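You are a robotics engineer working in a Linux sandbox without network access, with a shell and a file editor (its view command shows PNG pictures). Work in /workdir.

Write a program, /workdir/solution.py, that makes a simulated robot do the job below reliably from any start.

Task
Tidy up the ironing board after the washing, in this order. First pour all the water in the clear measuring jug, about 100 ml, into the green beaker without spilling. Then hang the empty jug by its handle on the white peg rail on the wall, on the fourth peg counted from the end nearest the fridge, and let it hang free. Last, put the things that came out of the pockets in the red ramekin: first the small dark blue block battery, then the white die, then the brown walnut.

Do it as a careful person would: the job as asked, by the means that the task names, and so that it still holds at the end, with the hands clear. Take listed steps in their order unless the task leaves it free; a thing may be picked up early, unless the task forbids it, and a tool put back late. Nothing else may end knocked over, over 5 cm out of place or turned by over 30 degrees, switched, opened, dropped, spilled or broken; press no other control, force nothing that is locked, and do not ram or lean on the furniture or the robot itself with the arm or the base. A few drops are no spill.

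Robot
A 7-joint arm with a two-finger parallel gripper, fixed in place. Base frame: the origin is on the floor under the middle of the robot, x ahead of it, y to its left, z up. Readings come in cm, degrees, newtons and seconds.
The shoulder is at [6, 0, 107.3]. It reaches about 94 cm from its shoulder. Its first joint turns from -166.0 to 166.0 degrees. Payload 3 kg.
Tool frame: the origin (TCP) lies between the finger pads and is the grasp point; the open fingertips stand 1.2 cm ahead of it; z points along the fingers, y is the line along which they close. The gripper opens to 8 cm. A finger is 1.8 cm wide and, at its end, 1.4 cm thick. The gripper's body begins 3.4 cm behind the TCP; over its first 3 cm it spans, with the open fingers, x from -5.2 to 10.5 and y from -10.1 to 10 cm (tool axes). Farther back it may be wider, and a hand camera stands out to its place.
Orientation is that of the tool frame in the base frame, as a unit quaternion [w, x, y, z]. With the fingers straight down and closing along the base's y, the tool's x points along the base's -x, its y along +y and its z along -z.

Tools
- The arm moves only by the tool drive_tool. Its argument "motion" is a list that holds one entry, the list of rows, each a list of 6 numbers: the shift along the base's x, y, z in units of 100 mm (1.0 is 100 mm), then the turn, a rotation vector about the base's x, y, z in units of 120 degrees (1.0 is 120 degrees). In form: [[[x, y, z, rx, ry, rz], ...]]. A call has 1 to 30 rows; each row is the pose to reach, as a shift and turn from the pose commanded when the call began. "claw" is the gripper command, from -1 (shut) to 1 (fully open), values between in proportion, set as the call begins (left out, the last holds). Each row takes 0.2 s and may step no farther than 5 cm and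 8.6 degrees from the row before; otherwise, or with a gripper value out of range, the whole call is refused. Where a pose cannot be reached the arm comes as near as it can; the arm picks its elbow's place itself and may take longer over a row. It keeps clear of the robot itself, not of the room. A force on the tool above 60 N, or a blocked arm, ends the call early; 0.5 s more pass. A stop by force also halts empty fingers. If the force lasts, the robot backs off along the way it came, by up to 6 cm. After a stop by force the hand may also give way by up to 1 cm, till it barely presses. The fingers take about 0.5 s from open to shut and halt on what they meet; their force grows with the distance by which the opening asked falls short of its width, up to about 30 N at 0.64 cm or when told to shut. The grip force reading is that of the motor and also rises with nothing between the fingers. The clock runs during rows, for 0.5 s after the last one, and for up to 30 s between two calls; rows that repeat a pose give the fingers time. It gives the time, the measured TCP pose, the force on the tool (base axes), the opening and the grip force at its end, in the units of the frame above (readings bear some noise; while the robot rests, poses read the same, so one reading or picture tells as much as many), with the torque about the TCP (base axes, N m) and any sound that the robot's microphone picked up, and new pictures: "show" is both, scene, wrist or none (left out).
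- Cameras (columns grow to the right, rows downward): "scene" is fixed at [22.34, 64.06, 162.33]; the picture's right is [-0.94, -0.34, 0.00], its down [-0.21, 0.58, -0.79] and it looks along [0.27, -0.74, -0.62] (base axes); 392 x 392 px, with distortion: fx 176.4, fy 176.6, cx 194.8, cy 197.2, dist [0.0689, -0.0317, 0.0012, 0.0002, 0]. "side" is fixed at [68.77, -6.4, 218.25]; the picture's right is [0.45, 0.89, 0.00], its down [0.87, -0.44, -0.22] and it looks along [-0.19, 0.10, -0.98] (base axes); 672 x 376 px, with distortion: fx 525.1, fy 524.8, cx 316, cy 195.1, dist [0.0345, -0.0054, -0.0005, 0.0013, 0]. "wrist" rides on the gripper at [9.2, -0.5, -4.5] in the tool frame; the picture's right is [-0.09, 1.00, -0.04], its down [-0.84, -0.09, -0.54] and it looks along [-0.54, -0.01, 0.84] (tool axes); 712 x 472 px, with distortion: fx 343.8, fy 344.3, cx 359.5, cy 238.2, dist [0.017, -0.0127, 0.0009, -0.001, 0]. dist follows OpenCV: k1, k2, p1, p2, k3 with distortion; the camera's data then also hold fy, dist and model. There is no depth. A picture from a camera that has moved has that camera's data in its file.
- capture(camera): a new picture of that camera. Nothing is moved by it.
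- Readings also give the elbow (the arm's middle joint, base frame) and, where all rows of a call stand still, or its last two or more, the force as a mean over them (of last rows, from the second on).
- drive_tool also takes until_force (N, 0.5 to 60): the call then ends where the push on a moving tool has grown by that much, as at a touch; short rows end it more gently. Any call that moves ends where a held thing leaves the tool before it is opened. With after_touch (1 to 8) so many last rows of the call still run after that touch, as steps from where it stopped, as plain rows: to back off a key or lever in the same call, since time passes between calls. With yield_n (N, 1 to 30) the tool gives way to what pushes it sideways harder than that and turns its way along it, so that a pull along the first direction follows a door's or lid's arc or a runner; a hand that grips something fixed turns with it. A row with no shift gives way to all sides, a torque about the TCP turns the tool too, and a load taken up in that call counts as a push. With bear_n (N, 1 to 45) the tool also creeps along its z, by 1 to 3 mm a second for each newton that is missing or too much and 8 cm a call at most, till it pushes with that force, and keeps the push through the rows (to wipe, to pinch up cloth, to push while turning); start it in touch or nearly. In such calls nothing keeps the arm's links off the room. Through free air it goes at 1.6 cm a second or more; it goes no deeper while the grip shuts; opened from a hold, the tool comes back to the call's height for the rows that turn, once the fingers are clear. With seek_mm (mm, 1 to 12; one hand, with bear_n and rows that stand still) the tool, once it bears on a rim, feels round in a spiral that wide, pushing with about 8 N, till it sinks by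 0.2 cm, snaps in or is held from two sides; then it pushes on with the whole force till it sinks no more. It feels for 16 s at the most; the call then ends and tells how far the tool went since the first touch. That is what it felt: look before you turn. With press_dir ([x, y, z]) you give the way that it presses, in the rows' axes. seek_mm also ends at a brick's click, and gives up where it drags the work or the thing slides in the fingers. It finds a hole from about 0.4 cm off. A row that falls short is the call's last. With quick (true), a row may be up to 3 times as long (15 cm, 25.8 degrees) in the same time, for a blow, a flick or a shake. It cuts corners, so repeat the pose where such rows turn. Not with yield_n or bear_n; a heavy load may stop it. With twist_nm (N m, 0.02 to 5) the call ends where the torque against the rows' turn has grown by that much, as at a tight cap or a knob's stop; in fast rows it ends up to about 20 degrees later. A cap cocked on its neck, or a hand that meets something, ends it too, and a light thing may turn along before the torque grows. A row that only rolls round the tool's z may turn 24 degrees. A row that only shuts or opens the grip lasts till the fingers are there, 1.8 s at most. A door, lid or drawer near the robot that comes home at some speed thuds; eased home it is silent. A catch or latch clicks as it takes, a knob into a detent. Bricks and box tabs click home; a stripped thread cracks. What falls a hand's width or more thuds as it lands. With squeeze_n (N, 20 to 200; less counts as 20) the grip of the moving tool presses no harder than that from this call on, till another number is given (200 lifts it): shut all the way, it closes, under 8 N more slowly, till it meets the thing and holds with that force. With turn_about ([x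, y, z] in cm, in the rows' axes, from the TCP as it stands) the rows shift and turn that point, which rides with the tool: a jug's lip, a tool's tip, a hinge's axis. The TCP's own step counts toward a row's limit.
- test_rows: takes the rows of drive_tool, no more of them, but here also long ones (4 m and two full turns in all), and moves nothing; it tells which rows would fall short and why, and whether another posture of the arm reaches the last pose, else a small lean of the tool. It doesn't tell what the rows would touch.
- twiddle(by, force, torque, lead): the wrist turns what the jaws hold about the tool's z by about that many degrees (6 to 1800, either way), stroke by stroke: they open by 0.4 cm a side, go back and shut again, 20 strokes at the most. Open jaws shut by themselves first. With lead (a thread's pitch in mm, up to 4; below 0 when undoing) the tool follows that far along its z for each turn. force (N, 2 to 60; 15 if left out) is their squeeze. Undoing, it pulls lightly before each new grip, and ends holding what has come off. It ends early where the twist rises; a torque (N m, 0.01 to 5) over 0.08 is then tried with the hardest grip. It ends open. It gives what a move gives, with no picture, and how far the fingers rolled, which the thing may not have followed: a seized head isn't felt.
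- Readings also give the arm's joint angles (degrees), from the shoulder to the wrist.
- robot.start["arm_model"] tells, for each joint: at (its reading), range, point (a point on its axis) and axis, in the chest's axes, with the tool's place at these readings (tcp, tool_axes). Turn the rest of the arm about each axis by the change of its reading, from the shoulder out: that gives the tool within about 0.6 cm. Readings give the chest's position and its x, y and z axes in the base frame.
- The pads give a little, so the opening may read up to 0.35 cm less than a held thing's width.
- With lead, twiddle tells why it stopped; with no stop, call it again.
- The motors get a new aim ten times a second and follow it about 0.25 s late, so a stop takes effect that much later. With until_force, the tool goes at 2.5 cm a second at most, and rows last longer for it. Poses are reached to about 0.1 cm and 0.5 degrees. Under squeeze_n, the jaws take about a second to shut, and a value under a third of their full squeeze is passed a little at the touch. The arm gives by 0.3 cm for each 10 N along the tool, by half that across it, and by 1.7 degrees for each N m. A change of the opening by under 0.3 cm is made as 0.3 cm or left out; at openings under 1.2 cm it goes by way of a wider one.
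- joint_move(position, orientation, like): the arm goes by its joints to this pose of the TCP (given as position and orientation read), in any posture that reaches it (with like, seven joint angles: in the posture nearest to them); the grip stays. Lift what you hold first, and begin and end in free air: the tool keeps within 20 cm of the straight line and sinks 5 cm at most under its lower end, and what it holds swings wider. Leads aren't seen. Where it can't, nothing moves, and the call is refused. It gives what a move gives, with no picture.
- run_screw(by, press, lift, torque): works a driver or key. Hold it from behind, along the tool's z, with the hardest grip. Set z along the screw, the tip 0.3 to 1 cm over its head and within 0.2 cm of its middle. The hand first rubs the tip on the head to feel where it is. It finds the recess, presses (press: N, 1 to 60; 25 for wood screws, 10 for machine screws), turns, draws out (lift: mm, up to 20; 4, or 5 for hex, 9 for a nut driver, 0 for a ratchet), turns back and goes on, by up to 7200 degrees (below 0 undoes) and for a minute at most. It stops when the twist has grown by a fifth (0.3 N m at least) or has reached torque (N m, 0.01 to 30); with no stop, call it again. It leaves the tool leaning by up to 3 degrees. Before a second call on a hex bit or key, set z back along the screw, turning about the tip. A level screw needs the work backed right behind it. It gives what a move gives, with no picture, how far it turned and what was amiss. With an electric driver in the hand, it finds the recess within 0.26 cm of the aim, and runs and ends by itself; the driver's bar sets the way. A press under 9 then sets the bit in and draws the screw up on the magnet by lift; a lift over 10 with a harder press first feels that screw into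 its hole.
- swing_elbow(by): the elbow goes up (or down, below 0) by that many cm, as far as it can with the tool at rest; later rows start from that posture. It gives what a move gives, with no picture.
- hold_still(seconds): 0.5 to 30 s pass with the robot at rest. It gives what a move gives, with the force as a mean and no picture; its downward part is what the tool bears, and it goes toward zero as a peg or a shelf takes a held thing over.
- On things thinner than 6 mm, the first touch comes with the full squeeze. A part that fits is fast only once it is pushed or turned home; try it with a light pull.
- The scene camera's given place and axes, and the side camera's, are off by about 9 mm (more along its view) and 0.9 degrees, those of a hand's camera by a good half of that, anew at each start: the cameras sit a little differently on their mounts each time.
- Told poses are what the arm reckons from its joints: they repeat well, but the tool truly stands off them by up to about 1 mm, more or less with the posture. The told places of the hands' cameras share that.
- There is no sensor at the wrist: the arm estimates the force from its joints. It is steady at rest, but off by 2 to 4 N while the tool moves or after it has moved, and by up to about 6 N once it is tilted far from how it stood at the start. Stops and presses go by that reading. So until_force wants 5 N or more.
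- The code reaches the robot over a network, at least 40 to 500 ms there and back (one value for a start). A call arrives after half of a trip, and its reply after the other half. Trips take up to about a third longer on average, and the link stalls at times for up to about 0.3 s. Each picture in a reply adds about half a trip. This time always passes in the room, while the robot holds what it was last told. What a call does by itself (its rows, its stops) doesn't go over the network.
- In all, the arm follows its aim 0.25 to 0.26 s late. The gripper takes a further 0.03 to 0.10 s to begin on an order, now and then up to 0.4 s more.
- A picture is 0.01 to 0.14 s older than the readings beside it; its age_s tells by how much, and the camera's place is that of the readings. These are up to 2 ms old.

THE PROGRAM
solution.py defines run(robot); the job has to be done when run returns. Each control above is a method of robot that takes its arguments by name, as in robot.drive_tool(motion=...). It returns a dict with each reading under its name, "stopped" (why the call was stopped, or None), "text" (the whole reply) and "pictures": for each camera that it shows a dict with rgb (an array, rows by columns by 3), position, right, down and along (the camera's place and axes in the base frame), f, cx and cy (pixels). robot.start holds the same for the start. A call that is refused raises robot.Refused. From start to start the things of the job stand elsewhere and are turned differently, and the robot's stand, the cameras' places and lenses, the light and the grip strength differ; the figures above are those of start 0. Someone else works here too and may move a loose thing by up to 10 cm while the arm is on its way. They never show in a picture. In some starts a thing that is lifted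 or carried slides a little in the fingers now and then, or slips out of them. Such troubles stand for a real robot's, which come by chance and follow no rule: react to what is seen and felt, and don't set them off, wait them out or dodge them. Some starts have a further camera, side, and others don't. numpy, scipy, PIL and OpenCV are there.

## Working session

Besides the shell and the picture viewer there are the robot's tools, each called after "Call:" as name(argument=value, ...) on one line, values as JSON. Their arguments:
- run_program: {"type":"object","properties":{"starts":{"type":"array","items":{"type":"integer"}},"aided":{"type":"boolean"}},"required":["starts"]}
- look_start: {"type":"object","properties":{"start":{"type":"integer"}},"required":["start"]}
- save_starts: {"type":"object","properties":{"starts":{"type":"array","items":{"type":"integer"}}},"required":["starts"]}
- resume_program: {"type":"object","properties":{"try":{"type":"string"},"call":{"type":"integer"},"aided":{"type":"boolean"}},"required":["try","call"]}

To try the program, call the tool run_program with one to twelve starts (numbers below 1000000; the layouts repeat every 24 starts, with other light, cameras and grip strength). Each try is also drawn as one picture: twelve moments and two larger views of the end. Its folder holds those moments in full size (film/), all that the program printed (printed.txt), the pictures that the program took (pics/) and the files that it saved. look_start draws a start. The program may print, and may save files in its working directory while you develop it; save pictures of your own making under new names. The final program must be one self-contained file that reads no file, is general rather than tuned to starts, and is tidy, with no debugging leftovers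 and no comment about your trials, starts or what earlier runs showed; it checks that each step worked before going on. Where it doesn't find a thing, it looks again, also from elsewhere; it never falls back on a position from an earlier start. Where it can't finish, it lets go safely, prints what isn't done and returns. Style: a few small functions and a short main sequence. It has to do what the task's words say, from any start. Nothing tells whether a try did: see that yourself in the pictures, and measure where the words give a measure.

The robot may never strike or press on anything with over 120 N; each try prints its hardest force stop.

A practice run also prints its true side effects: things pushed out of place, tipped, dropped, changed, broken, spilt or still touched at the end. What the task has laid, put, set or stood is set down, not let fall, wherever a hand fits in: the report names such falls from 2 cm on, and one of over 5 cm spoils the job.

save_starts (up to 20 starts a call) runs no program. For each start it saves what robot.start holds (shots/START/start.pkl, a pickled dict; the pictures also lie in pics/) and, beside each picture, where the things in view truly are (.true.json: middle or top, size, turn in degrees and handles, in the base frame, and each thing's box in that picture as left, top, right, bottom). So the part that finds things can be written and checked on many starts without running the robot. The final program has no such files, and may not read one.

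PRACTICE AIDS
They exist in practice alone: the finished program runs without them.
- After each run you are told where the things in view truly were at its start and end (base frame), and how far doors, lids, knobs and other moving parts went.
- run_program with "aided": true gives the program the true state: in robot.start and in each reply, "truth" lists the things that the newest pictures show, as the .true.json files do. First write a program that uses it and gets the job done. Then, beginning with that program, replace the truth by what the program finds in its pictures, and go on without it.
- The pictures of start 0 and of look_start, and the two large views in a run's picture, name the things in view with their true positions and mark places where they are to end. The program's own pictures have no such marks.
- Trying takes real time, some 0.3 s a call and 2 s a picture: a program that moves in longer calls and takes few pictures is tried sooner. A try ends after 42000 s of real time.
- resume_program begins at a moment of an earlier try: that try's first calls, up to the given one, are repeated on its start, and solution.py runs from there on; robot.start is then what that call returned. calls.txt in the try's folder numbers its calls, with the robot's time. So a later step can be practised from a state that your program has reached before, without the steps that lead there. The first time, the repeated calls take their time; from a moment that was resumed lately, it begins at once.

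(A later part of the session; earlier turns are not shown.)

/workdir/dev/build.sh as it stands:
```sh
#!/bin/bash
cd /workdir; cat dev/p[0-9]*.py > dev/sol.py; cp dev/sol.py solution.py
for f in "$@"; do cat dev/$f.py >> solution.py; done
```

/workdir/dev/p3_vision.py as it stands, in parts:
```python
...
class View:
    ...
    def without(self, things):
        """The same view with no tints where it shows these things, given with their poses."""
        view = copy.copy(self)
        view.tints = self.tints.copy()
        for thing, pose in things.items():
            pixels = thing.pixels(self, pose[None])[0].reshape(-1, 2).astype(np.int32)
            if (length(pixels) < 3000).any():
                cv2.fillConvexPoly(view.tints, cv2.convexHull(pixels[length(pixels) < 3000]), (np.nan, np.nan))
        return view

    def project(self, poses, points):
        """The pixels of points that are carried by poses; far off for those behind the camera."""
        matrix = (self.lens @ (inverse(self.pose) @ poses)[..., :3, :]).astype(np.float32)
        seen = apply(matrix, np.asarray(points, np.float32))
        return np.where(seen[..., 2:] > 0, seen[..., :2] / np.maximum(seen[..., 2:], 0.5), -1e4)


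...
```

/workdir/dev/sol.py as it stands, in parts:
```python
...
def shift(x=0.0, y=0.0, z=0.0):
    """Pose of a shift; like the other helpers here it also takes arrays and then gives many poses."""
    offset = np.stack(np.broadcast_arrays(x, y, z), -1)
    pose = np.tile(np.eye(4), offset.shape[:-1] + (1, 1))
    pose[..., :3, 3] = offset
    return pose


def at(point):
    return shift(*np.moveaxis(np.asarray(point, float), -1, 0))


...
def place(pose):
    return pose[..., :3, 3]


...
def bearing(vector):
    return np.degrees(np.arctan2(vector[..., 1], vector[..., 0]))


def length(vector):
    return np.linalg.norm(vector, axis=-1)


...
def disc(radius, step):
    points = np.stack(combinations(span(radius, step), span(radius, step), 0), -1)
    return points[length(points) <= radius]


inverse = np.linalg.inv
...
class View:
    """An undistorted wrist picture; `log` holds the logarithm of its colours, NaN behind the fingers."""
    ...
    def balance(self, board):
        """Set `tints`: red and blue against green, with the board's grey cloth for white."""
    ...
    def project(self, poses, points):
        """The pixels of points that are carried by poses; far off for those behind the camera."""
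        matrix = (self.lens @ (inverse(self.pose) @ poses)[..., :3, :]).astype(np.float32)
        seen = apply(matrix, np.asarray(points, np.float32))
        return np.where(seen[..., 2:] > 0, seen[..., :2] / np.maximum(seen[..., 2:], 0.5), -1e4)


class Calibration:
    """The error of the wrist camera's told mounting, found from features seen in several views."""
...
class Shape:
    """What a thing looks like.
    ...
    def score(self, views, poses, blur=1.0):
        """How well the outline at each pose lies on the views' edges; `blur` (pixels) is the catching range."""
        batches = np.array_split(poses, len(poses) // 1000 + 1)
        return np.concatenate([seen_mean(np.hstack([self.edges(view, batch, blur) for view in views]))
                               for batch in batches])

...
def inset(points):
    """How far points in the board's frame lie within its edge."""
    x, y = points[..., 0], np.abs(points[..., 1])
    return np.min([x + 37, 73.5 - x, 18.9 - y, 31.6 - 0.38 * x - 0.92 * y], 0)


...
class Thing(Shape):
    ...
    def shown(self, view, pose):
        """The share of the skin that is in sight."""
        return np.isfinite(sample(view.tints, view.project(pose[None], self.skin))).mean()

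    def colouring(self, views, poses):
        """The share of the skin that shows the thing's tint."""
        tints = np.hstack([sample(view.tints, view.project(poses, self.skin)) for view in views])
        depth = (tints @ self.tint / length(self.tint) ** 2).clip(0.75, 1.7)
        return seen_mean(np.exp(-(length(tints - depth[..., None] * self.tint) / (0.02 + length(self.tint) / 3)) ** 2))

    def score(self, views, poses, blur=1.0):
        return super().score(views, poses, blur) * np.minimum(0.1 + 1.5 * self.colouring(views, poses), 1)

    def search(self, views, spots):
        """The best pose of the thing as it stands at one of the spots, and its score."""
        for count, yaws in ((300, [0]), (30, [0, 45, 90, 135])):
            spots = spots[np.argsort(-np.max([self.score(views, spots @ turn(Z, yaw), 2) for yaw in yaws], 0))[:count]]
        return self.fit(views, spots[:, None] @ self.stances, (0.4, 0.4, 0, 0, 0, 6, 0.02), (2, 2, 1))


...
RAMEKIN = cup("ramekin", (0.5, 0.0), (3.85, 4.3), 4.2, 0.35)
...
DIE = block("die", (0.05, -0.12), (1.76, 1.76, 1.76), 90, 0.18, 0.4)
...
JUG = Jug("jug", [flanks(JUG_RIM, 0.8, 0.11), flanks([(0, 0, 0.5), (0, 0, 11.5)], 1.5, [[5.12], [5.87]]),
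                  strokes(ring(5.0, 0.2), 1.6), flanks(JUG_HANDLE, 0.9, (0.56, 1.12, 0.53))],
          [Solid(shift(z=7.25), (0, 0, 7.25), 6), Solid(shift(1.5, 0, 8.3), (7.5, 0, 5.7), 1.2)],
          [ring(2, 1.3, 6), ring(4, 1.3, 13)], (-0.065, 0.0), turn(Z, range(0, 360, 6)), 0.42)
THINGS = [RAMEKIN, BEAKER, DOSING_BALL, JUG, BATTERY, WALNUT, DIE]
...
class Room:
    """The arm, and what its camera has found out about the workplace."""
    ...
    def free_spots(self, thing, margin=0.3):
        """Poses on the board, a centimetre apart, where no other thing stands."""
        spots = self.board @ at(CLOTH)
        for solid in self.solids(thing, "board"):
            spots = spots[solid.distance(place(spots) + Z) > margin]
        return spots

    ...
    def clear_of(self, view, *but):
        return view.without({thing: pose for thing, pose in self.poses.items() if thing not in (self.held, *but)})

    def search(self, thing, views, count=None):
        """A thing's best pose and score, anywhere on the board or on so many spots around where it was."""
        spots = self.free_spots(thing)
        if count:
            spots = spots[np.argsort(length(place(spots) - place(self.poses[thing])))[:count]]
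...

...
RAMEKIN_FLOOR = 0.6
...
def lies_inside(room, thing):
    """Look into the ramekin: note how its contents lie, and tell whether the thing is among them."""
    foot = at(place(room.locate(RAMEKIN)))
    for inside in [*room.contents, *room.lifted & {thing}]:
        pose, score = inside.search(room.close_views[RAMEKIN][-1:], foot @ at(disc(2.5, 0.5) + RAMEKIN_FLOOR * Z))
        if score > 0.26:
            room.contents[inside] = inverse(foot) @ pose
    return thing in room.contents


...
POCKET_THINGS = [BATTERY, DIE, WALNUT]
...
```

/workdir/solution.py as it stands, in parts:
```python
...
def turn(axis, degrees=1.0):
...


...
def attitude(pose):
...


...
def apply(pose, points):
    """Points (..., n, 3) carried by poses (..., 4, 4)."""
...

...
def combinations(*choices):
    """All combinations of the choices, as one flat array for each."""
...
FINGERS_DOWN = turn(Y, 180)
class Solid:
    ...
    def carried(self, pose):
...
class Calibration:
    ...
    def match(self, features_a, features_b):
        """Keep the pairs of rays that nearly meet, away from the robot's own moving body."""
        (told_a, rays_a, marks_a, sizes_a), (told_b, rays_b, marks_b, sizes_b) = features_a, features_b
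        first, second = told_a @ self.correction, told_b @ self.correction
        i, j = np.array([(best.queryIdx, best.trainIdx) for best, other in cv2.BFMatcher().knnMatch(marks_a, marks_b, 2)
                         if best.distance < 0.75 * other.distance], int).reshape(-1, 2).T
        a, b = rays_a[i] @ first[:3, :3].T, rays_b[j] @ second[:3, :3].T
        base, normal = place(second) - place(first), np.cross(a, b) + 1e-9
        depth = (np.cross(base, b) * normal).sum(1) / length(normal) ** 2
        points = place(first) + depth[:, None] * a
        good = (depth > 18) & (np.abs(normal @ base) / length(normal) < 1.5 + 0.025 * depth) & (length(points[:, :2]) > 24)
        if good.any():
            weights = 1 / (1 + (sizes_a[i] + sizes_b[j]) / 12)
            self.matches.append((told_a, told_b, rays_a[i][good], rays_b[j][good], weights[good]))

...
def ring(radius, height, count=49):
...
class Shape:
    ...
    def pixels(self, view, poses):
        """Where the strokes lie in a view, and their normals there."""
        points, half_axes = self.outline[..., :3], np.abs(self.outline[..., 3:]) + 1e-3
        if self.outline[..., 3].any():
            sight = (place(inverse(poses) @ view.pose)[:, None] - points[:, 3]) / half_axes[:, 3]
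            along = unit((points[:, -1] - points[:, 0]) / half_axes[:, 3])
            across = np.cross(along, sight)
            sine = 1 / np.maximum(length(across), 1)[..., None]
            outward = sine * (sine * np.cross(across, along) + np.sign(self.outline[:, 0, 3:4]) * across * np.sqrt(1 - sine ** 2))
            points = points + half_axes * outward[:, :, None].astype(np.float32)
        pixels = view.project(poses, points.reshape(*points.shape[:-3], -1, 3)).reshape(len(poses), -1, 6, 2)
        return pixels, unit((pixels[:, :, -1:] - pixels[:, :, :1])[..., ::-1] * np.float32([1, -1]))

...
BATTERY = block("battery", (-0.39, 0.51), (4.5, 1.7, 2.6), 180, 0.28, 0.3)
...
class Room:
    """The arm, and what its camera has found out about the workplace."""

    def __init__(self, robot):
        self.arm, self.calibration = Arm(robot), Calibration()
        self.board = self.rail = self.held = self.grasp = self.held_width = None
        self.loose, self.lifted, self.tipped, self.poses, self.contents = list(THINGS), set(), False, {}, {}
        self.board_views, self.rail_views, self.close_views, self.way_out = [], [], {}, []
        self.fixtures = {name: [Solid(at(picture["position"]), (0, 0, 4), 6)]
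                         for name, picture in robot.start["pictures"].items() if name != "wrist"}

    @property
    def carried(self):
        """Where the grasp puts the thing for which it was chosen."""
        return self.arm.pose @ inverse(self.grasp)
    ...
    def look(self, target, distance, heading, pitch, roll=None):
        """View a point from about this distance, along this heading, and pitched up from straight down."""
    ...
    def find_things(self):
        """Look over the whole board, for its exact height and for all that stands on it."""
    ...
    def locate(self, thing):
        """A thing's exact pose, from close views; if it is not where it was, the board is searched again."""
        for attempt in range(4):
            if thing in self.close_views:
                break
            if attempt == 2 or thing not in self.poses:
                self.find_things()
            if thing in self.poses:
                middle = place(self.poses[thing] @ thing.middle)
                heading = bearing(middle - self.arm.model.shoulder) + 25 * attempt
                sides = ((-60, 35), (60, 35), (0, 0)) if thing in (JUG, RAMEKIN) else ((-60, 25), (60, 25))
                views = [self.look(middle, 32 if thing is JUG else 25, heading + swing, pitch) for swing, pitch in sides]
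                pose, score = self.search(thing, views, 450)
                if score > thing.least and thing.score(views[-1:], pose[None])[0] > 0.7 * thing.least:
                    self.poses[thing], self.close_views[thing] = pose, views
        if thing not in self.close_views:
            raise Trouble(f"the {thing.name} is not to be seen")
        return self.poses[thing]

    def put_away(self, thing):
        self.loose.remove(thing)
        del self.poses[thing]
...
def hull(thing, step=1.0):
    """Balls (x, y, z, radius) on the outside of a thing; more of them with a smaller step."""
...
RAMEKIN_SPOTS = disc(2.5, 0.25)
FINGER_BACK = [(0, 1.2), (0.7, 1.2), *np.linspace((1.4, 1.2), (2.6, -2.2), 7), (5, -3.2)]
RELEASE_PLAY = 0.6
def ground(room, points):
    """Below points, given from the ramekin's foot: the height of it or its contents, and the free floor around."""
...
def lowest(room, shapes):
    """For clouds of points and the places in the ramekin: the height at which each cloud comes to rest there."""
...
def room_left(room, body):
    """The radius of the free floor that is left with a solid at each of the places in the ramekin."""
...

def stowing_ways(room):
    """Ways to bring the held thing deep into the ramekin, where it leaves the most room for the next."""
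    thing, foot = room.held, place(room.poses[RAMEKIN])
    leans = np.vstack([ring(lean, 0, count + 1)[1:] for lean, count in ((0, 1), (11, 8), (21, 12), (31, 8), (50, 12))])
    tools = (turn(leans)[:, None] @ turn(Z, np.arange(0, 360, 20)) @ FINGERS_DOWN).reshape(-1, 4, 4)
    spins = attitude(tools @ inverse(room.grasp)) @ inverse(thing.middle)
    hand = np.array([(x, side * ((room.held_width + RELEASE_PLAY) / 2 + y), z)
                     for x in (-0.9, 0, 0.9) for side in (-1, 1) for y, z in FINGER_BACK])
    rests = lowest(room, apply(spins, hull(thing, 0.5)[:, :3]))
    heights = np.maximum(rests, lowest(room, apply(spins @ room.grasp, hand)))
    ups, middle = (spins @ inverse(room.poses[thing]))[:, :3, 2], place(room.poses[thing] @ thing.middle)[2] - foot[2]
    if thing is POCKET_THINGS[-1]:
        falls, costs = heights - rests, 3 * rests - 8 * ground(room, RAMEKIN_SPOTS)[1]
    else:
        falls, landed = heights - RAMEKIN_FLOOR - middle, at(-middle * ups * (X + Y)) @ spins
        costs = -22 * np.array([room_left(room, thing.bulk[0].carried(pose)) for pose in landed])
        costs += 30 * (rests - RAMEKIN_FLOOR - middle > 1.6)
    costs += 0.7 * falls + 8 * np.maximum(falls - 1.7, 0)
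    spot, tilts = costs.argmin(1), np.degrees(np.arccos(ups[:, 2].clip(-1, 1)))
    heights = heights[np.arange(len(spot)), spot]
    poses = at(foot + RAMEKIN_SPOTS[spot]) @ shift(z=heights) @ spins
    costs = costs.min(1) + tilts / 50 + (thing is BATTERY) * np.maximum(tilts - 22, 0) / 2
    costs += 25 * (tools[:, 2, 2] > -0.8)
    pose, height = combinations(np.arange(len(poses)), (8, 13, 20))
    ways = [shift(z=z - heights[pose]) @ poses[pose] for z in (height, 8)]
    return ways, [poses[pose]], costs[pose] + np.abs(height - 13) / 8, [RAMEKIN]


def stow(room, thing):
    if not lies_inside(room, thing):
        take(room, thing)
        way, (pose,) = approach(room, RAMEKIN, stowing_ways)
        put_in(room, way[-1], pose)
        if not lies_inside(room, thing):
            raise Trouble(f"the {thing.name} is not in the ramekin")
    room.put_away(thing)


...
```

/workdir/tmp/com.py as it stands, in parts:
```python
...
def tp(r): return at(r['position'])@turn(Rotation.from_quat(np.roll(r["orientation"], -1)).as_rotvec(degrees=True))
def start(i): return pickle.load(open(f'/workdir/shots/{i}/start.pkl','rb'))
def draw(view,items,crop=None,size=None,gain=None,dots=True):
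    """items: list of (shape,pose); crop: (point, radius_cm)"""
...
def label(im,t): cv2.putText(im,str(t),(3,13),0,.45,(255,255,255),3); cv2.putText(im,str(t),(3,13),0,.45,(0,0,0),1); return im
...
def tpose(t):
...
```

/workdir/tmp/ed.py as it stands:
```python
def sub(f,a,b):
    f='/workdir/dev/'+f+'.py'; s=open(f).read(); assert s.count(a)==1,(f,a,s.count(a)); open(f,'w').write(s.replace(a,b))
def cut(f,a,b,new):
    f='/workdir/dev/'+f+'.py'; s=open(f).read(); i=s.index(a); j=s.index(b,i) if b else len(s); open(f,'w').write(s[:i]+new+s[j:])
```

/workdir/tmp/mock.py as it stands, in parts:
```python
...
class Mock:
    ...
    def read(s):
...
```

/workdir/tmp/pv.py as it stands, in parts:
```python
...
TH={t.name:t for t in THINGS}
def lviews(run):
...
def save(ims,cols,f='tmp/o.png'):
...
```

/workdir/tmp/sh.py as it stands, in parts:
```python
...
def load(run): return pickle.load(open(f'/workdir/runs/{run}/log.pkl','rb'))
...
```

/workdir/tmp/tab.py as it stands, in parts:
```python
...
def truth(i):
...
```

```bash
cd /workdir && cat > tmp/t53.py <<'E'
"""collect top views of the ramekin"""
from pv import *
D=[]
for d in sorted(glob.glob('runs/02[789]_start*')+glob.glob('runs/020_start*')+glob.glob('runs/01[567]_start*')+glob.glob('runs/032_start*')):
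    r=d[5:]; L=load(r); run=0
    for k,l in enumerate(L):
        run=run+1 if l['tag'].endswith('lies_inside/locate') else 0
        if run and run%3==0 and 'ramekin' in l['truth']:
            D.append(dict(run=r,n=k,**{x:l[x] for x in('pic','state','cal','board','truth')}))
pickle.dump(D,open('tmp/ram.pkl','wb')); print(len(D))
E
python3 tmp/t53.py
cat > tmp/t54.py <<'E'
from pv import *
cv2.setNumThreads(1)
def rams():
    for d in pickle.load(open('tmp/ram.pkl','rb')):
        cal=Calibration(); cal.correction=d['cal']; v=View(d['pic'],tp(d['state']),d['state']['grip_width'],cal); v.balance(d['board']); v.board=d['board']; v.run,v.n=d['run'],d['n']; v.truth={k.split()[-1]:t for k,t in d['truth'].items()}
        v.foot=at(place(tpose(v.truth['ramekin']))); v.inside={k for k,t in v.truth.items() if length(np.array(t['centre'][:2])-place(v.foot)[:2])<4}
        if RAMEKIN.shown(v,v.foot)>.9: yield v
if __name__=='__main__':
    S={}; 
    for v in rams():
        for t in POCKET_THINGS:
            p,s=t.search([v],v.foot@at(disc(2.5,.5)+RAMEKIN_FLOOR*Z)); S.setdefault((t.name,t.name in v.inside,len(v.inside)-1),[]).append((s,v.run,v.n,p))
    pickle.dump(S,open('tmp/ramS.pkl','wb'))
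    for k in sorted(S): a=np.sort([x[0] for x in S[k]]); print(k,len(a),a[:8] if k[1] else a[-8:],np.median(a).round(2))
E
time python3 tmp/t54.py
```

```text
190
('battery', False, 0) 51 [0.04 0.04 0.05 0.05 0.05 0.05 0.05 0.05] 0.03
('battery', False, 1) 1 [0.04] 0.04
('battery', True, 1) 47 [0.39 0.39 0.41 0.43 0.43 0.43 0.44 0.44] 0.46
('battery', True, 2) 47 [0.4  0.41 0.41 0.44 0.44 0.44 0.44 0.44] 0.47
('battery', True, 3) 43 [0.37 0.41 0.42 0.45 0.45 0.46 0.47 0.47] 0.49
('battery', True, 4) 1 [0.5] 0.5
('die', False, 0) 51 [0.26 0.26 0.26 0.27 0.27 0.29 0.3  0.33] 0.21
('die', False, 1) 48 [0.29 0.3  0.3  0.31 0.32 0.32 0.33 0.34] 0.25
('die', False, 2) 2 [0.25 0.32] 0.29
('die', True, 2) 45 [0.54 0.55 0.56 0.56 0.58 0.59 0.59 0.6 ] 0.63
('die', True, 3) 43 [0.37 0.51 0.53 0.53 0.54 0.54 0.54 0.54] 0.61
('die', True, 4) 1 [0.55] 0.55
('walnut', False, 0) 51 [0.06 0.06 0.06 0.07 0.07 0.07 0.07 0.07] 0.05
('walnut', False, 1) 48 [0.07 0.07 0.07 0.07 0.08 0.08 0.08 0.08] 0.06
('walnut', False, 2) 46 [0.14 0.14 0.15 0.15 0.15 0.15 0.15 0.15] 0.12
('walnut', False, 3) 1 [0.13] 0.13
('walnut', True, 2) 1 [0.51] 0.51
('walnut', True, 3) 42 [0.49 0.5  0.51 0.51 0.51 0.52 0.52 0.52] 0.55
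('walnut', True, 4) 1 [0.47] 0.47
real	0m47.063s
user	0m46.551s
sys	0m0.379s
```

```bash
cd /workdir && cat > tmp/e.py <<'E'
from ed import *
sub('p7_job',"        if score > 0.26:\n","        if score > (0.42 if inside is DIE else 0.25):  # the pale glaze looks much like the die\n")
E
(cd tmp && python3 e.py); dev/build.sh wrap
cat > tmp/t55.py <<'E'
"""false / true scores of small things in pairs of close views"""
from pv import *
cv2.setNumThreads(1)
S={}
for d in sorted(glob.glob('runs/02[789]_start*')+glob.glob('runs/032_start*'))[int(sys.argv[1])::2]:
    r=d[5:]; V=lviews(r); L=V.L
    for k,l in enumerate(L):
        if l['tag']=='stow/take/locate' and L[k-1]['tag']==l['tag'] and L[k+1]['tag']=='stow/take':
            room=Room.__new__(Room); room.board=l['board']; room.fixtures={}; room.held=None; P={TH[n]:p for n,p in L[k+1]['poses'].items()}; vs=[V[k-1],V[k]]
            aim=min((t for t in P if t in POCKET_THINGS),key=lambda t:length(vs[1].project(P[t],np.zeros((1,3)))[0]-(356,236)))
            room.poses=dict(P); S.setdefault((aim.name,True),[]).append((room.search(aim,vs,450)[1],r,k))
            for t in POCKET_THINGS:
                room.poses=dict(P); sp=room.free_spots(t)
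                if t in P: sp=sp[length(place(sp)-place(P[t]))>6]
                sp=sp[np.argsort(length(place(sp)-place(P[aim])))[:450]]
                p,s=t.search([room.clear_of(v,t) for v in vs],sp); S.setdefault((t.name,False),[]).append((s,r,k))
            L[k].pop('v'); L[k-1].pop('v')
for k in sorted(S): a=sorted(S[k]); print(k,len(a),[(round(float(s),2),r[9:],n) for s,r,n in (a[:4] if k[1] else a[-4:])])
E
(python3 tmp/t55.py 0 > tmp/a.txt & python3 tmp/t55.py 1 > tmp/b.txt; wait); cat tmp/a.txt tmp/b.txt
```

```text
('battery', False) 41 [(0.08, '154', 56), (0.09, '53', 116), (0.1, '154', 47), (0.12, '26', 46)]
('battery', True) 14 [(0.41, '26', 37), (0.42, '105', 38), (0.42, '54', 37), (0.43, '42', 86)]
('die', False) 41 [(0.17, '154', 38), (0.18, '42', 113), (0.18, '53', 101), (0.19, '160', 56)]
('die', True) 13 [(0.3, '26', 46), (0.34, '53', 92), (0.35, '160', 47), (0.35, '105', 47)]
('walnut', False) 41 [(0.06, '42', 95), (0.06, '54', 37), (0.06, '73', 46), (0.07, '26', 46)]
('walnut', True) 14 [(0.44, '26', 55), (0.45, '119', 56), (0.45, '160', 56), (0.45, '105', 56)]
('battery', False) 39 [(0.07, '113', 56), (0.07, '163', 56), (0.08, '113', 47), (0.08, '159', 56)]
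('battery', True) 14 [(0.39, '132', 38), (0.41, '163', 38), (0.41, '113', 38), (0.41, '103', 38)]
('die', False) 39 [(0.31, '57', 91), (0.33, '163', 56), (0.34, '57', 84), (0.34, '113', 47)]
('die', True) 12 [(0.34, '103', 47), (0.37, '163', 47), (0.38, '113', 47), (0.38, '147', 47)]
('walnut', False) 39 [(0.06, '57', 91), (0.07, '62', 62), (0.08, '57', 84), (0.12, '113', 47)]
('walnut', True) 13 [(0.42, '57', 91), (0.43, '103', 56), (0.44, '132', 56), (0.45, '47', 116)]
```

```bash
cd /workdir && cat > tmp/t56.py <<'E'
from pv import *
ims=[]
for r,k in (('032_start57',84),('029_start163',56),('028_start113',47),('029_start160',56),('027_start26',46)):
    V=lviews(r); L=V.L; l=L[k]
    room=Room.__new__(Room); room.board=l['board']; room.fixtures={}; room.held=None; P={TH[n]:p for n,p in L[k+1]['poses'].items()}; vs=[V[k-1],V[k]]
    aim=min((t for t in P if t in POCKET_THINGS),key=lambda t:length(vs[1].project(P[t],np.zeros((1,3)))[0]-(356,236))); t=DIE
    room.poses=dict(P); sp=room.free_spots(t)
    if t in P and r!='027_start26': sp=sp[length(place(sp)-place(P[t]))>6]
    sp=sp[np.argsort(length(place(sp)-place(P[aim])))[:450]]
    p,s=t.search([room.clear_of(v,t) for v in vs],sp); print(r,s,inset(place(inverse(room.board)@p)),Shape.score(t,vs,p[None]),t.colouring(vs,p[None]))
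    ims+=[draw(v,[(t,p)],crop=(place(p),5),size=200) for v in vs]
save(ims[::2]+ims[1::2],5)
E
python3 tmp/t56.py
```

```text
032_start57 0.33840143680572504 15.561413088333133 [0.3] [0.96]
029_start163 0.3322089314460754 18.6324484496538 [0.33] [0.33]
028_start113 0.3393528461456298 1.8411518273571232 [0.31] [0.56]
029_start160 0.18771288792292273 15.88490409457102 [0.17] [0.26]
027_start26 0.30426770448684687 4.903977785342043 [0.3] [0.94]
```

View /workdir/tmp/o.png

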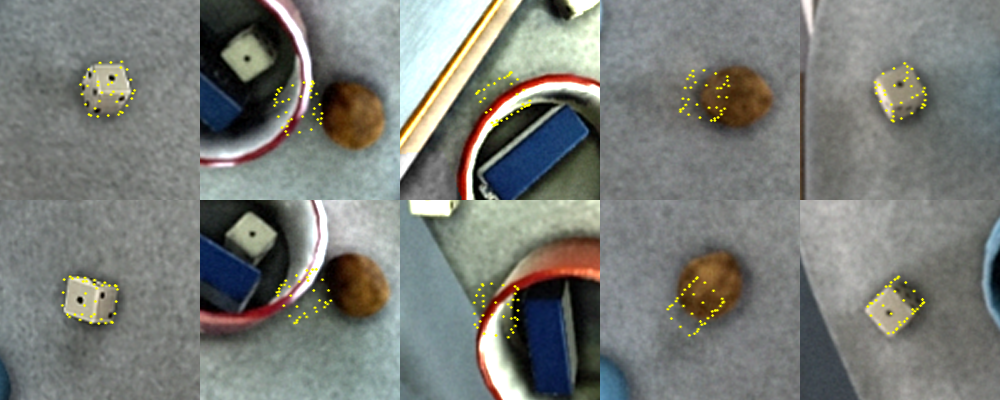

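```bash
cd /workdir && cp dev/p3_vision.py tmp/p3_old.py && cat > tmp/t57.py <<'E'
"""survey and close-view search on records: scores and errors"""
from pv import *
cv2.setNumThreads(1)
S={}
def e(t,v,p):
    T=[x.truth[t.name.split()[-1]] for x in v if t.name.split()[-1] in x.truth]
    return float(length((place(p@t.middle@shift(1.45*(t is JUG)))-T[-1]['centre'])[:2])) if T else 0
for d in sorted(glob.glob('runs/02[789]_start*')+glob.glob('runs/032_start*')+glob.glob('runs/01[567]_start*'))[int(sys.argv[1])::2]:
    r=d[5:]; V=lviews(r); L=V.L
    room=Room.__new__(Room); room.fixtures={}; room.held=None
    ks=[k for k,l in enumerate(L) if l['tag']=='find_things'][:4]; room.board=L[ks[-1]+1]['board']; vs=[V[k] for k in ks]; room.poses={}
    for v in vs: v.calibration.correction=L[ks[-1]]['cal']
    for t in THINGS:
        p,s=room.search(t,vs); room.poses[t]=p; S.setdefault(('survey',t.name),[]).append((s,e(t,vs,p),r,0))
    sp=room.free_spots(DIE); sp=sp[length(place(sp)-place(room.poses[DIE]))>5]
    S.setdefault(('survey','false die'),[]).append((-DIE.search([room.clear_of(v,DIE,JUG) for v in vs],sp)[1],0,r,0))
    for k,l in enumerate(L):
        if l['tag']=='stow/take/locate' and L[k-1]['tag']==l['tag'] and L[k+1]['tag']=='stow/take':
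            room.board=l['board']; P=room.poses={TH[n]:p for n,p in L[k+1]['poses'].items()}; vs=[V[k-1],V[k]]
            t=min((t for t in P if t in POCKET_THINGS),key=lambda t:length(vs[1].project(P[t],np.zeros((1,3)))[0]-(356,236)))
            p,s=room.search(t,vs,450); S.setdefault(('close',t.name),[]).append((s,e(t,vs,p),r,k))
            sp=room.free_spots(DIE)
            if 'die' in vs[1].truth: sp=sp[length(place(sp)-vs[1].truth['die']['centre'])>3]
            sp=sp[np.argsort(length(place(sp)-place(P[t])))[:450]]
            S.setdefault(('close','false die'),[]).append((-DIE.search([room.clear_of(v,DIE) for v in vs],sp)[1],0,r,k))
            L[k].pop('v'); L[k-1].pop('v')
pickle.dump(S,open(f'tmp/S{sys.argv[1]}.pkl','wb'))
E
cat > tmp/t57.sh <<'E'
python3 tmp/t57.py 0 & python3 tmp/t57.py 1; wait
python3 - <<'P'
import pickle
A,B=[pickle.load(open(f'tmp/S{i}.pkl','rb')) for i in (0,1)]
for k in A:
    a=A[k]+B[k]; print(*k,len(a),'score',*[f'{s:.2f}({r[9:]},{n})' for s,e,r,n in sorted(a)[:3]],'err',*[f'{e:.2f}({r[9:]},{n})' for s,e,r,n in sorted(a,key=lambda x:-x[1])[:2]])
P
E
time bash tmp/t57.sh
cat > tmp/e.py <<'E'
from ed import *
cut('p3_vision','''        """The same view with no tints''','''    def project(''','''        """The same view, blank where it shows these things, given with their poses."""
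        view, cover = copy.copy(self), np.zeros(self.free.shape + (1,), np.float32)
        for thing, pose in things.items():
            pixels = thing.pixels(self, pose[None])[0].reshape(-1, 2).astype(np.int32)
            if (length(pixels) < 3000).any():
                cv2.fillConvexPoly(cover, cv2.convexHull(pixels[length(pixels) < 3000]), np.nan)
        view.log, view.tints = self.log + cover, self.tints + cover
        return view

''')
E
(cd tmp && python3 e.py); dev/build.sh wrap
```

```text
survey ramekin 39 score 0.30(26,0) 0.32(23,0) 0.33(22,0) err 0.24(132,0) 0.23(47,0)
survey beaker 39 score 0.37(160,0) 0.43(17,0) 0.46(113,0) err 0.51(42,0) 0.36(73,0)
survey dosing ball 39 score 0.44(23,0) 0.46(119,0) 0.46(119,0) err 0.29(42,0) 0.26(47,0)
survey jug 39 score 0.62(62,0) 0.62(160,0) 0.64(14,0) err 0.27(48,0) 0.25(0,0)
survey battery 39 score 0.29(15,0) 0.36(159,0) 0.38(73,0) err 0.35(22,0) 0.23(105,0)
survey walnut 39 score 0.36(48,0) 0.40(13,0) 0.41(147,0) err 0.40(42,0) 0.38(54,0)
survey die 39 score 0.22(26,0) 0.27(105,0) 0.28(160,0) err 0.27(26,0) 0.23(47,0)
survey false die 39 score -0.26(163,0) -0.24(21,0) -0.23(62,0) err 0.00(0,0) 0.00(10,0)
close battery 47 score 0.39(21,36) 0.39(132,38) 0.40(14,43) err 0.25(57,68) 0.25(13,36)
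close false die 133 score -0.45(54,63) -0.40(47,100) -0.40(0,52) err 0.00(0,43) 0.00(0,52)
close die 42 score 0.30(26,46) 0.34(53,92) 0.34(4,45) err 0.20(54,40) 0.20(54,63)
close walnut 44 score 0.42(57,91) 0.42(7,76) 0.43(13,54) err 0.39(53,68) 0.39(47,116)
real	3m40.514s
user	6m58.665s
sys	0m4.418s
```

```bash
cd /workdir && time bash tmp/t57.sh
```

```text
survey ramekin 39 score 0.30(26,0) 0.32(23,0) 0.33(22,0) err 0.24(132,0) 0.23(47,0)
survey beaker 39 score 0.37(160,0) 0.43(17,0) 0.46(113,0) err 0.51(42,0) 0.36(73,0)
survey dosing ball 39 score 0.44(23,0) 0.46(119,0) 0.46(119,0) err 0.29(42,0) 0.26(47,0)
survey jug 39 score 0.62(62,0) 0.62(160,0) 0.64(14,0) err 0.27(48,0) 0.25(0,0)
survey battery 39 score 0.29(15,0) 0.36(159,0) 0.38(73,0) err 0.35(22,0) 0.23(105,0)
survey walnut 39 score 0.36(48,0) 0.40(13,0) 0.41(147,0) err 0.40(42,0) 0.38(54,0)
survey die 39 score 0.21(26,0) 0.27(105,0) 0.28(160,0) err 0.24(113,0) 0.23(47,0)
survey false die 39 score -0.15(103,0) -0.14(62,0) -0.13(0,0) err 0.00(0,0) 0.00(10,0)
close battery 47 score 0.39(21,36) 0.39(132,38) 0.40(14,43) err 0.25(57,68) 0.25(13,36)
close false die 133 score -0.45(54,63) -0.40(47,100) -0.40(0,52) err 0.00(0,43) 0.00(0,52)
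close die 42 score 0.30(26,46) 0.34(53,92) 0.34(4,45) err 0.20(54,40) 0.20(54,63)
close walnut 44 score 0.42(57,91) 0.42(7,76) 0.43(13,54) err 0.39(53,68) 0.39(47,116)
real	3m32.583s
user	6m45.172s
sys	0m4.403s
```

```bash
cd /workdir && cat > tmp/t56.py <<'E'
from pv import *
A,B=[pickle.load(open(f'tmp/S{i}.pkl','rb')) for i in (0,1)]; k=('close','false die'); a=sorted(A[k]+B[k]); print([round(-float(x[0]),2) for x in a[:24]])
ims=[]
for _,_,r,k in a[:7]:
    V=lviews(r); L=V.L; l=L[k]
    room=Room.__new__(Room); room.board=l['board']; room.fixtures={}; room.held=None; P=room.poses={TH[n]:p for n,p in L[k+1]['poses'].items()}; vs=[V[k-1],V[k]]
    aim=min((t for t in P if t in POCKET_THINGS),key=lambda t:length(vs[1].project(P[t],np.zeros((1,3)))[0]-(356,236))); t=DIE
    sp=room.free_spots(t)
    if 'die' in vs[1].truth: sp=sp[length(place(sp)-vs[1].truth['die']['centre'])>3]
    sp=sp[np.argsort(length(place(sp)-place(P[aim])))[:450]]
    p,s=t.search([room.clear_of(v,t) for v in vs],sp); print(r,k,aim.name,s,'die' in vs[1].truth and length(place(p)-vs[1].truth['die']['centre']))
    ims+=[draw(v,[(t,p)],crop=(place(p),5),size=160) for v in vs]
save(ims[::2]+ims[1::2],7)
E
python3 tmp/t56.py
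```

```text
[0.45, 0.4, 0.4, 0.39, 0.37, 0.34, 0.34, 0.34, 0.31, 0.3, 0.29, 0.28, 0.27, 0.26, 0.22, 0.19, 0.19, 0.19, 0.17, 0.17, 0.15, 0.14, 0.13, 0.13]
027_start54 63 die 0.4522680441538492 0.9884614785830562
032_start47 100 die 0.39953414599100745 0.8150218462012463
015_start0 52 die 0.39501659075419104 0.9866543956728495
015_start6 45 die 0.39042838414510084 0.8848874823551556
028_start132 47 die 0.3662394285202026 0.9851788963362939
029_start154 47 die 0.34423883756001783 1.1730778338464103
032_start53 92 die 0.3367514610290527 1.2508478908574463
```

View /workdir/tmp/o.png

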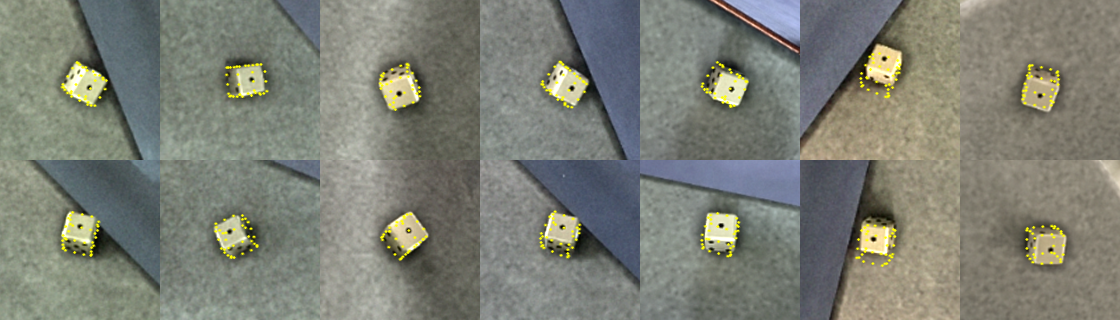

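```bash
cd /workdir && ls runs/032_start53 runs/032_start53/film; python3 -c "
from PIL import Image; print(Image.open('runs/032_start53/film.png').size)"; awk 'length>120{print FILENAME": "FNR": "length}' dev/p[0-9]*.py; python3 -m pyflakes dev/sol.py 2>&1 | head; python3 - <<'E'
import ast,re
s=open('/workdir/dev/sol.py').read(); t=ast.parse(s)
for n in ast.walk(t):
    if isinstance(n,(ast.FunctionDef,ast.ClassDef)) and len(re.findall(r'\b'+n.name+r'\b',s))<2: print('unused',n.name)
    if isinstance(n,ast.FunctionDef):
        if n.end_lineno-n.lineno>18: print('long',n.name,n.end_lineno-n.lineno)
        st={x.id for x in ast.walk(n) if isinstance(x,ast.Name) and isinstance(x.ctx,ast.Store)}|{a.arg for a in n.args.args}; ld={x.id for x in ast.walk(n) if isinstance(x,ast.Name) and isinstance(x.ctx,ast.Load)}
        if st-ld-{'_'}: print('unused local',n.name,st-ld)
for n in t.body:
    if isinstance(n,ast.Assign):
        for x in ast.walk(n.targets[0]):
            if isinstance(x,ast.Name) and len(re.findall(r'\b'+x.id+r'\b',s))<2: print('unused',x.id)
E
```

```text
runs/032_start53:
calls.txt
film
film.png
log.pkl
log.txt
pics
printed.txt
solution.py

runs/032_start53/film:
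00_0s.png
01_36s.png
02_62s.png
03_94s.png
04_123s.png
05_172s.png
06_230s.png
07_310s.png
08_391s.png
09_486s.png
10_600s.png
11_744s.png
(1280, 1000)
dev/p3_vision.py: 118: 123
dev/p3_vision.py: 181: 130
dev/p5_room.py: 141: 121
python3.13: No module named pyflakes
long stowing_ways 25
unused run
```

View /workdir/runs/032_start53/film.png

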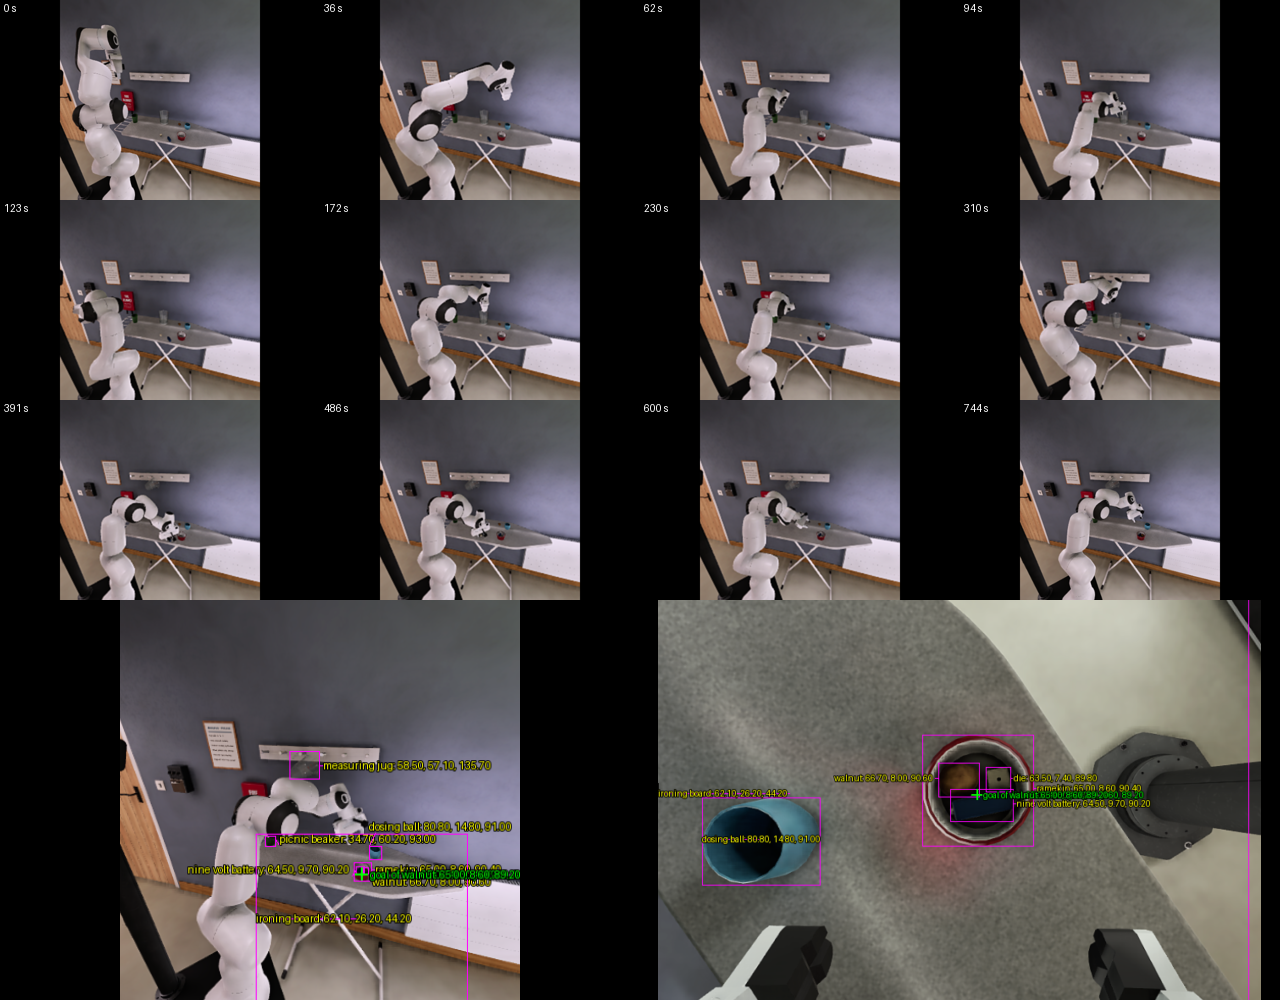

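```bash
cd /workdir && cat > tmp/t58.py <<'E'
from pv import *
R=[]
for i in range(24):
    s=start(i); p=s['pictures']['scene']; yaw=B[i][0]
    R.append(((bearing(np.array(p['along']))-yaw+180)%360-180,i,p))
R.sort(key=lambda x:abs(x[0]+5)); print([(round(a),i) for a,i,p in R])
save([label(np.ascontiguousarray((255*(np.asarray(p['rgb'])/255.)**.7).astype(np.uint8)[:392,:392]),f'{i} heading {a:.0f}') for a,i,p in R[:8]],4)
E
python3 tmp/t58.py
```

```text
[(3, 10), (5, 22), (-21, 0), (-31, 20), (64, 9), (69, 18), (71, 17), (73, 8), (75, 19), (77, 7), (78, 23), (79, 16), (81, 2), (82, 6), (82, 1), (83, 21), (86, 11), (91, 12), (91, 15), (92, 14), (99, 4), (100, 3), (101, 5), (139, 13)]
```

View /workdir/tmp/o.png

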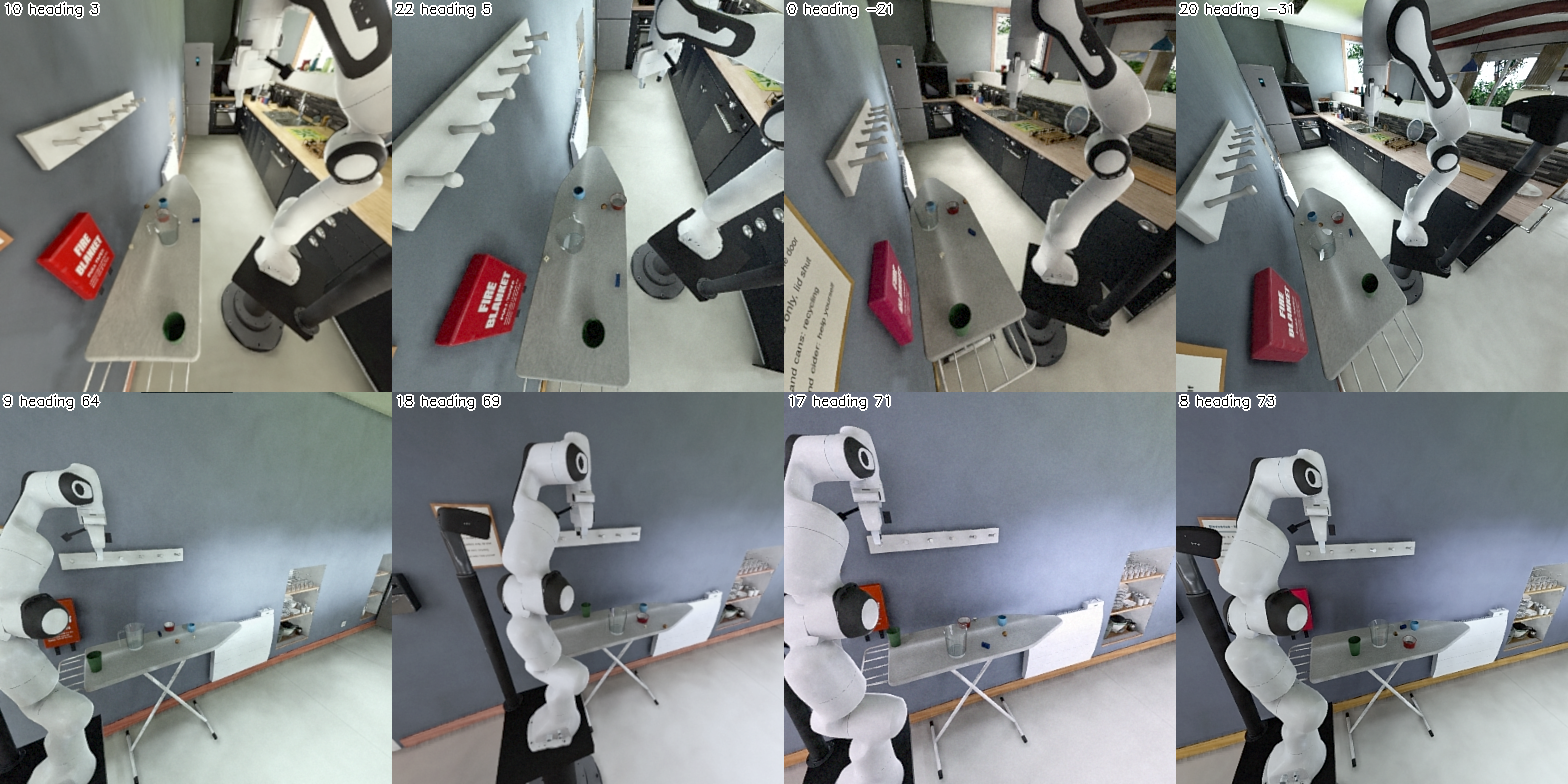

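```bash
cd /workdir && cat > tmp/e.py <<'E'
from ed import *
sub('p3_vision',"""        good = (depth > 18) & (np.abs(normal @ base) / length(normal) < 1.5 + 0.025 * depth) & (length(points[:, :2]) > 24)
""","""        gaps = np.abs(normal @ base) / length(normal)
        good = (depth > 18) & (gaps < 1.5 + 0.025 * depth) & (length(points[:, :2]) > 24)
""")
sub('p3_vision',"""            across = np.cross(along, sight)
            sine = 1 / np.maximum(length(across), 1)[..., None]
            outward = sine * (sine * np.cross(across, along) + np.sign(self.outline[:, 0, 3:4]) * across * np.sqrt(1 - sine ** 2))
""","""            across, side = np.cross(along, sight), np.sign(self.outline[:, 0, 3:4])
            sine = 1 / np.maximum(length(across), 1)[..., None]
            outward = sine * (sine * np.cross(across, along) + side * across * np.sqrt(1 - sine ** 2))
""")
cut('p5_room',"        for attempt in range(4):","                pose, score = self.search(thing, views, 450)\n                if score > thing.least and","""        sides = ((-60, 35), (60, 35), (0, 0)) if thing in (JUG, RAMEKIN) else ((-60, 25), (60, 25))
        for failures in range(4):
            if thing in self.close_views:
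                break
            if failures == 2 or thing not in self.poses:
                self.find_things()
            if thing in self.poses:
                middle, distance = place(self.poses[thing] @ thing.middle), 32 if thing is JUG else 25
                heading = bearing(middle - self.arm.model.shoulder) + 25 * failures
                views = [self.look(middle, distance, heading + swing, pitch) for swing, pitch in sides]
""")
sub('p5_room','''    """The arm, and what its camera has found out about the workplace."""
''','''    """The arm, and what its camera has found out about the workplace.

    `poses` are those of the loose things on the board and `contents` those within the ramekin; `grasp` is
    the tool's pose in the frame of the `held` thing, and `way_out` leads from a tight place into the clear.
    """
''')
cut('p7_job',"def stowing_ways(room):","def stow(room","""def packing(room, spins):
    \"\"\"For the held thing, turned in these ways, at each place in the ramekin: how low it gets, and the cost.

    It should fall little, land as it lay, and leave the most room for the next thing.
    \"\"\"
    thing, lying = room.held, room.poses[room.held]
    hand = np.array([(x, side * ((room.held_width + RELEASE_PLAY) / 2 + y), z)
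                     for x in (-0.9, 0, 0.9) for side in (-1, 1) for y, z in FINGER_BACK])
    rests = lowest(room, apply(spins, hull(thing, 0.5)[:, :3]))
    heights = np.maximum(rests, lowest(room, apply(spins @ room.grasp, hand)))
    ups, middle = (spins @ inverse(lying))[:, :3, 2], (place(lying @ thing.middle) - place(room.board))[2]
    if thing is POCKET_THINGS[-1]:
        falls, costs = heights - rests, 3 * rests - 8 * ground(room, RAMEKIN_SPOTS)[1]
    else:
        falls, landed = heights - RAMEKIN_FLOOR - middle, at(-middle * ups * (X + Y)) @ spins
        costs = -22 * np.array([room_left(room, thing.bulk[0].carried(pose)) for pose in landed])
        costs += 30 * (rests - RAMEKIN_FLOOR - middle > 1.6)
    tilts = np.degrees(np.arccos(ups[:, 2:].clip(-1, 1)))
    costs += tilts / 50 + (thing is BATTERY) * np.maximum(tilts - 22, 0) / 2
    return heights, costs + 0.7 * falls + 8 * np.maximum(falls - 1.7, 0)


def stowing_ways(room):
    \"\"\"Ways to bring the held thing deep into the ramekin, with the tool turned and leaning in any way.\"\"\"
    leans = np.vstack([ring(lean, 0, count + 1)[1:] for lean, count in ((0, 1), (11, 8), (21, 12), (31, 8), (50, 12))])
    tools = (turn(leans)[:, None] @ turn(Z, np.arange(0, 360, 20)) @ FINGERS_DOWN).reshape(-1, 4, 4)
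    spins = attitude(tools @ inverse(room.grasp)) @ inverse(room.held.middle)
    heights, costs = packing(room, spins)
    spot, costs = costs.argmin(1), costs.min(1) + 25 * (tools[:, 2, 2] > -0.8)
    spin, height = combinations(np.arange(len(spins)), (8, 13, 20))
    poses = [at(place(room.poses[RAMEKIN]) + RAMEKIN_SPOTS[spot[spin]]) @ shift(z=z) @ spins[spin]
             for z in (height, 8, heights[spin, spot[spin]])]
    return poses[:2], poses[2:], costs[spin] + np.abs(height - 13) / 8, [RAMEKIN]


""")
E
(cd tmp && python3 e.py); dev/build.sh; awk 'length>120{print FNR": "length}' solution.py; python3 -c "import solution"; wc -l solution.py; grep -n -i -E "truth|open\(|pickle|start [0-9]|trial|debug" solution.py; tail -3 solution.py
```

```text
1351 solution.py
    while steps and persist(room, *steps[0][1:]):
        steps.pop(0)
    print("Not done: " + ", ".join(step[0] for step in steps) + "." if steps else "All done.")
```

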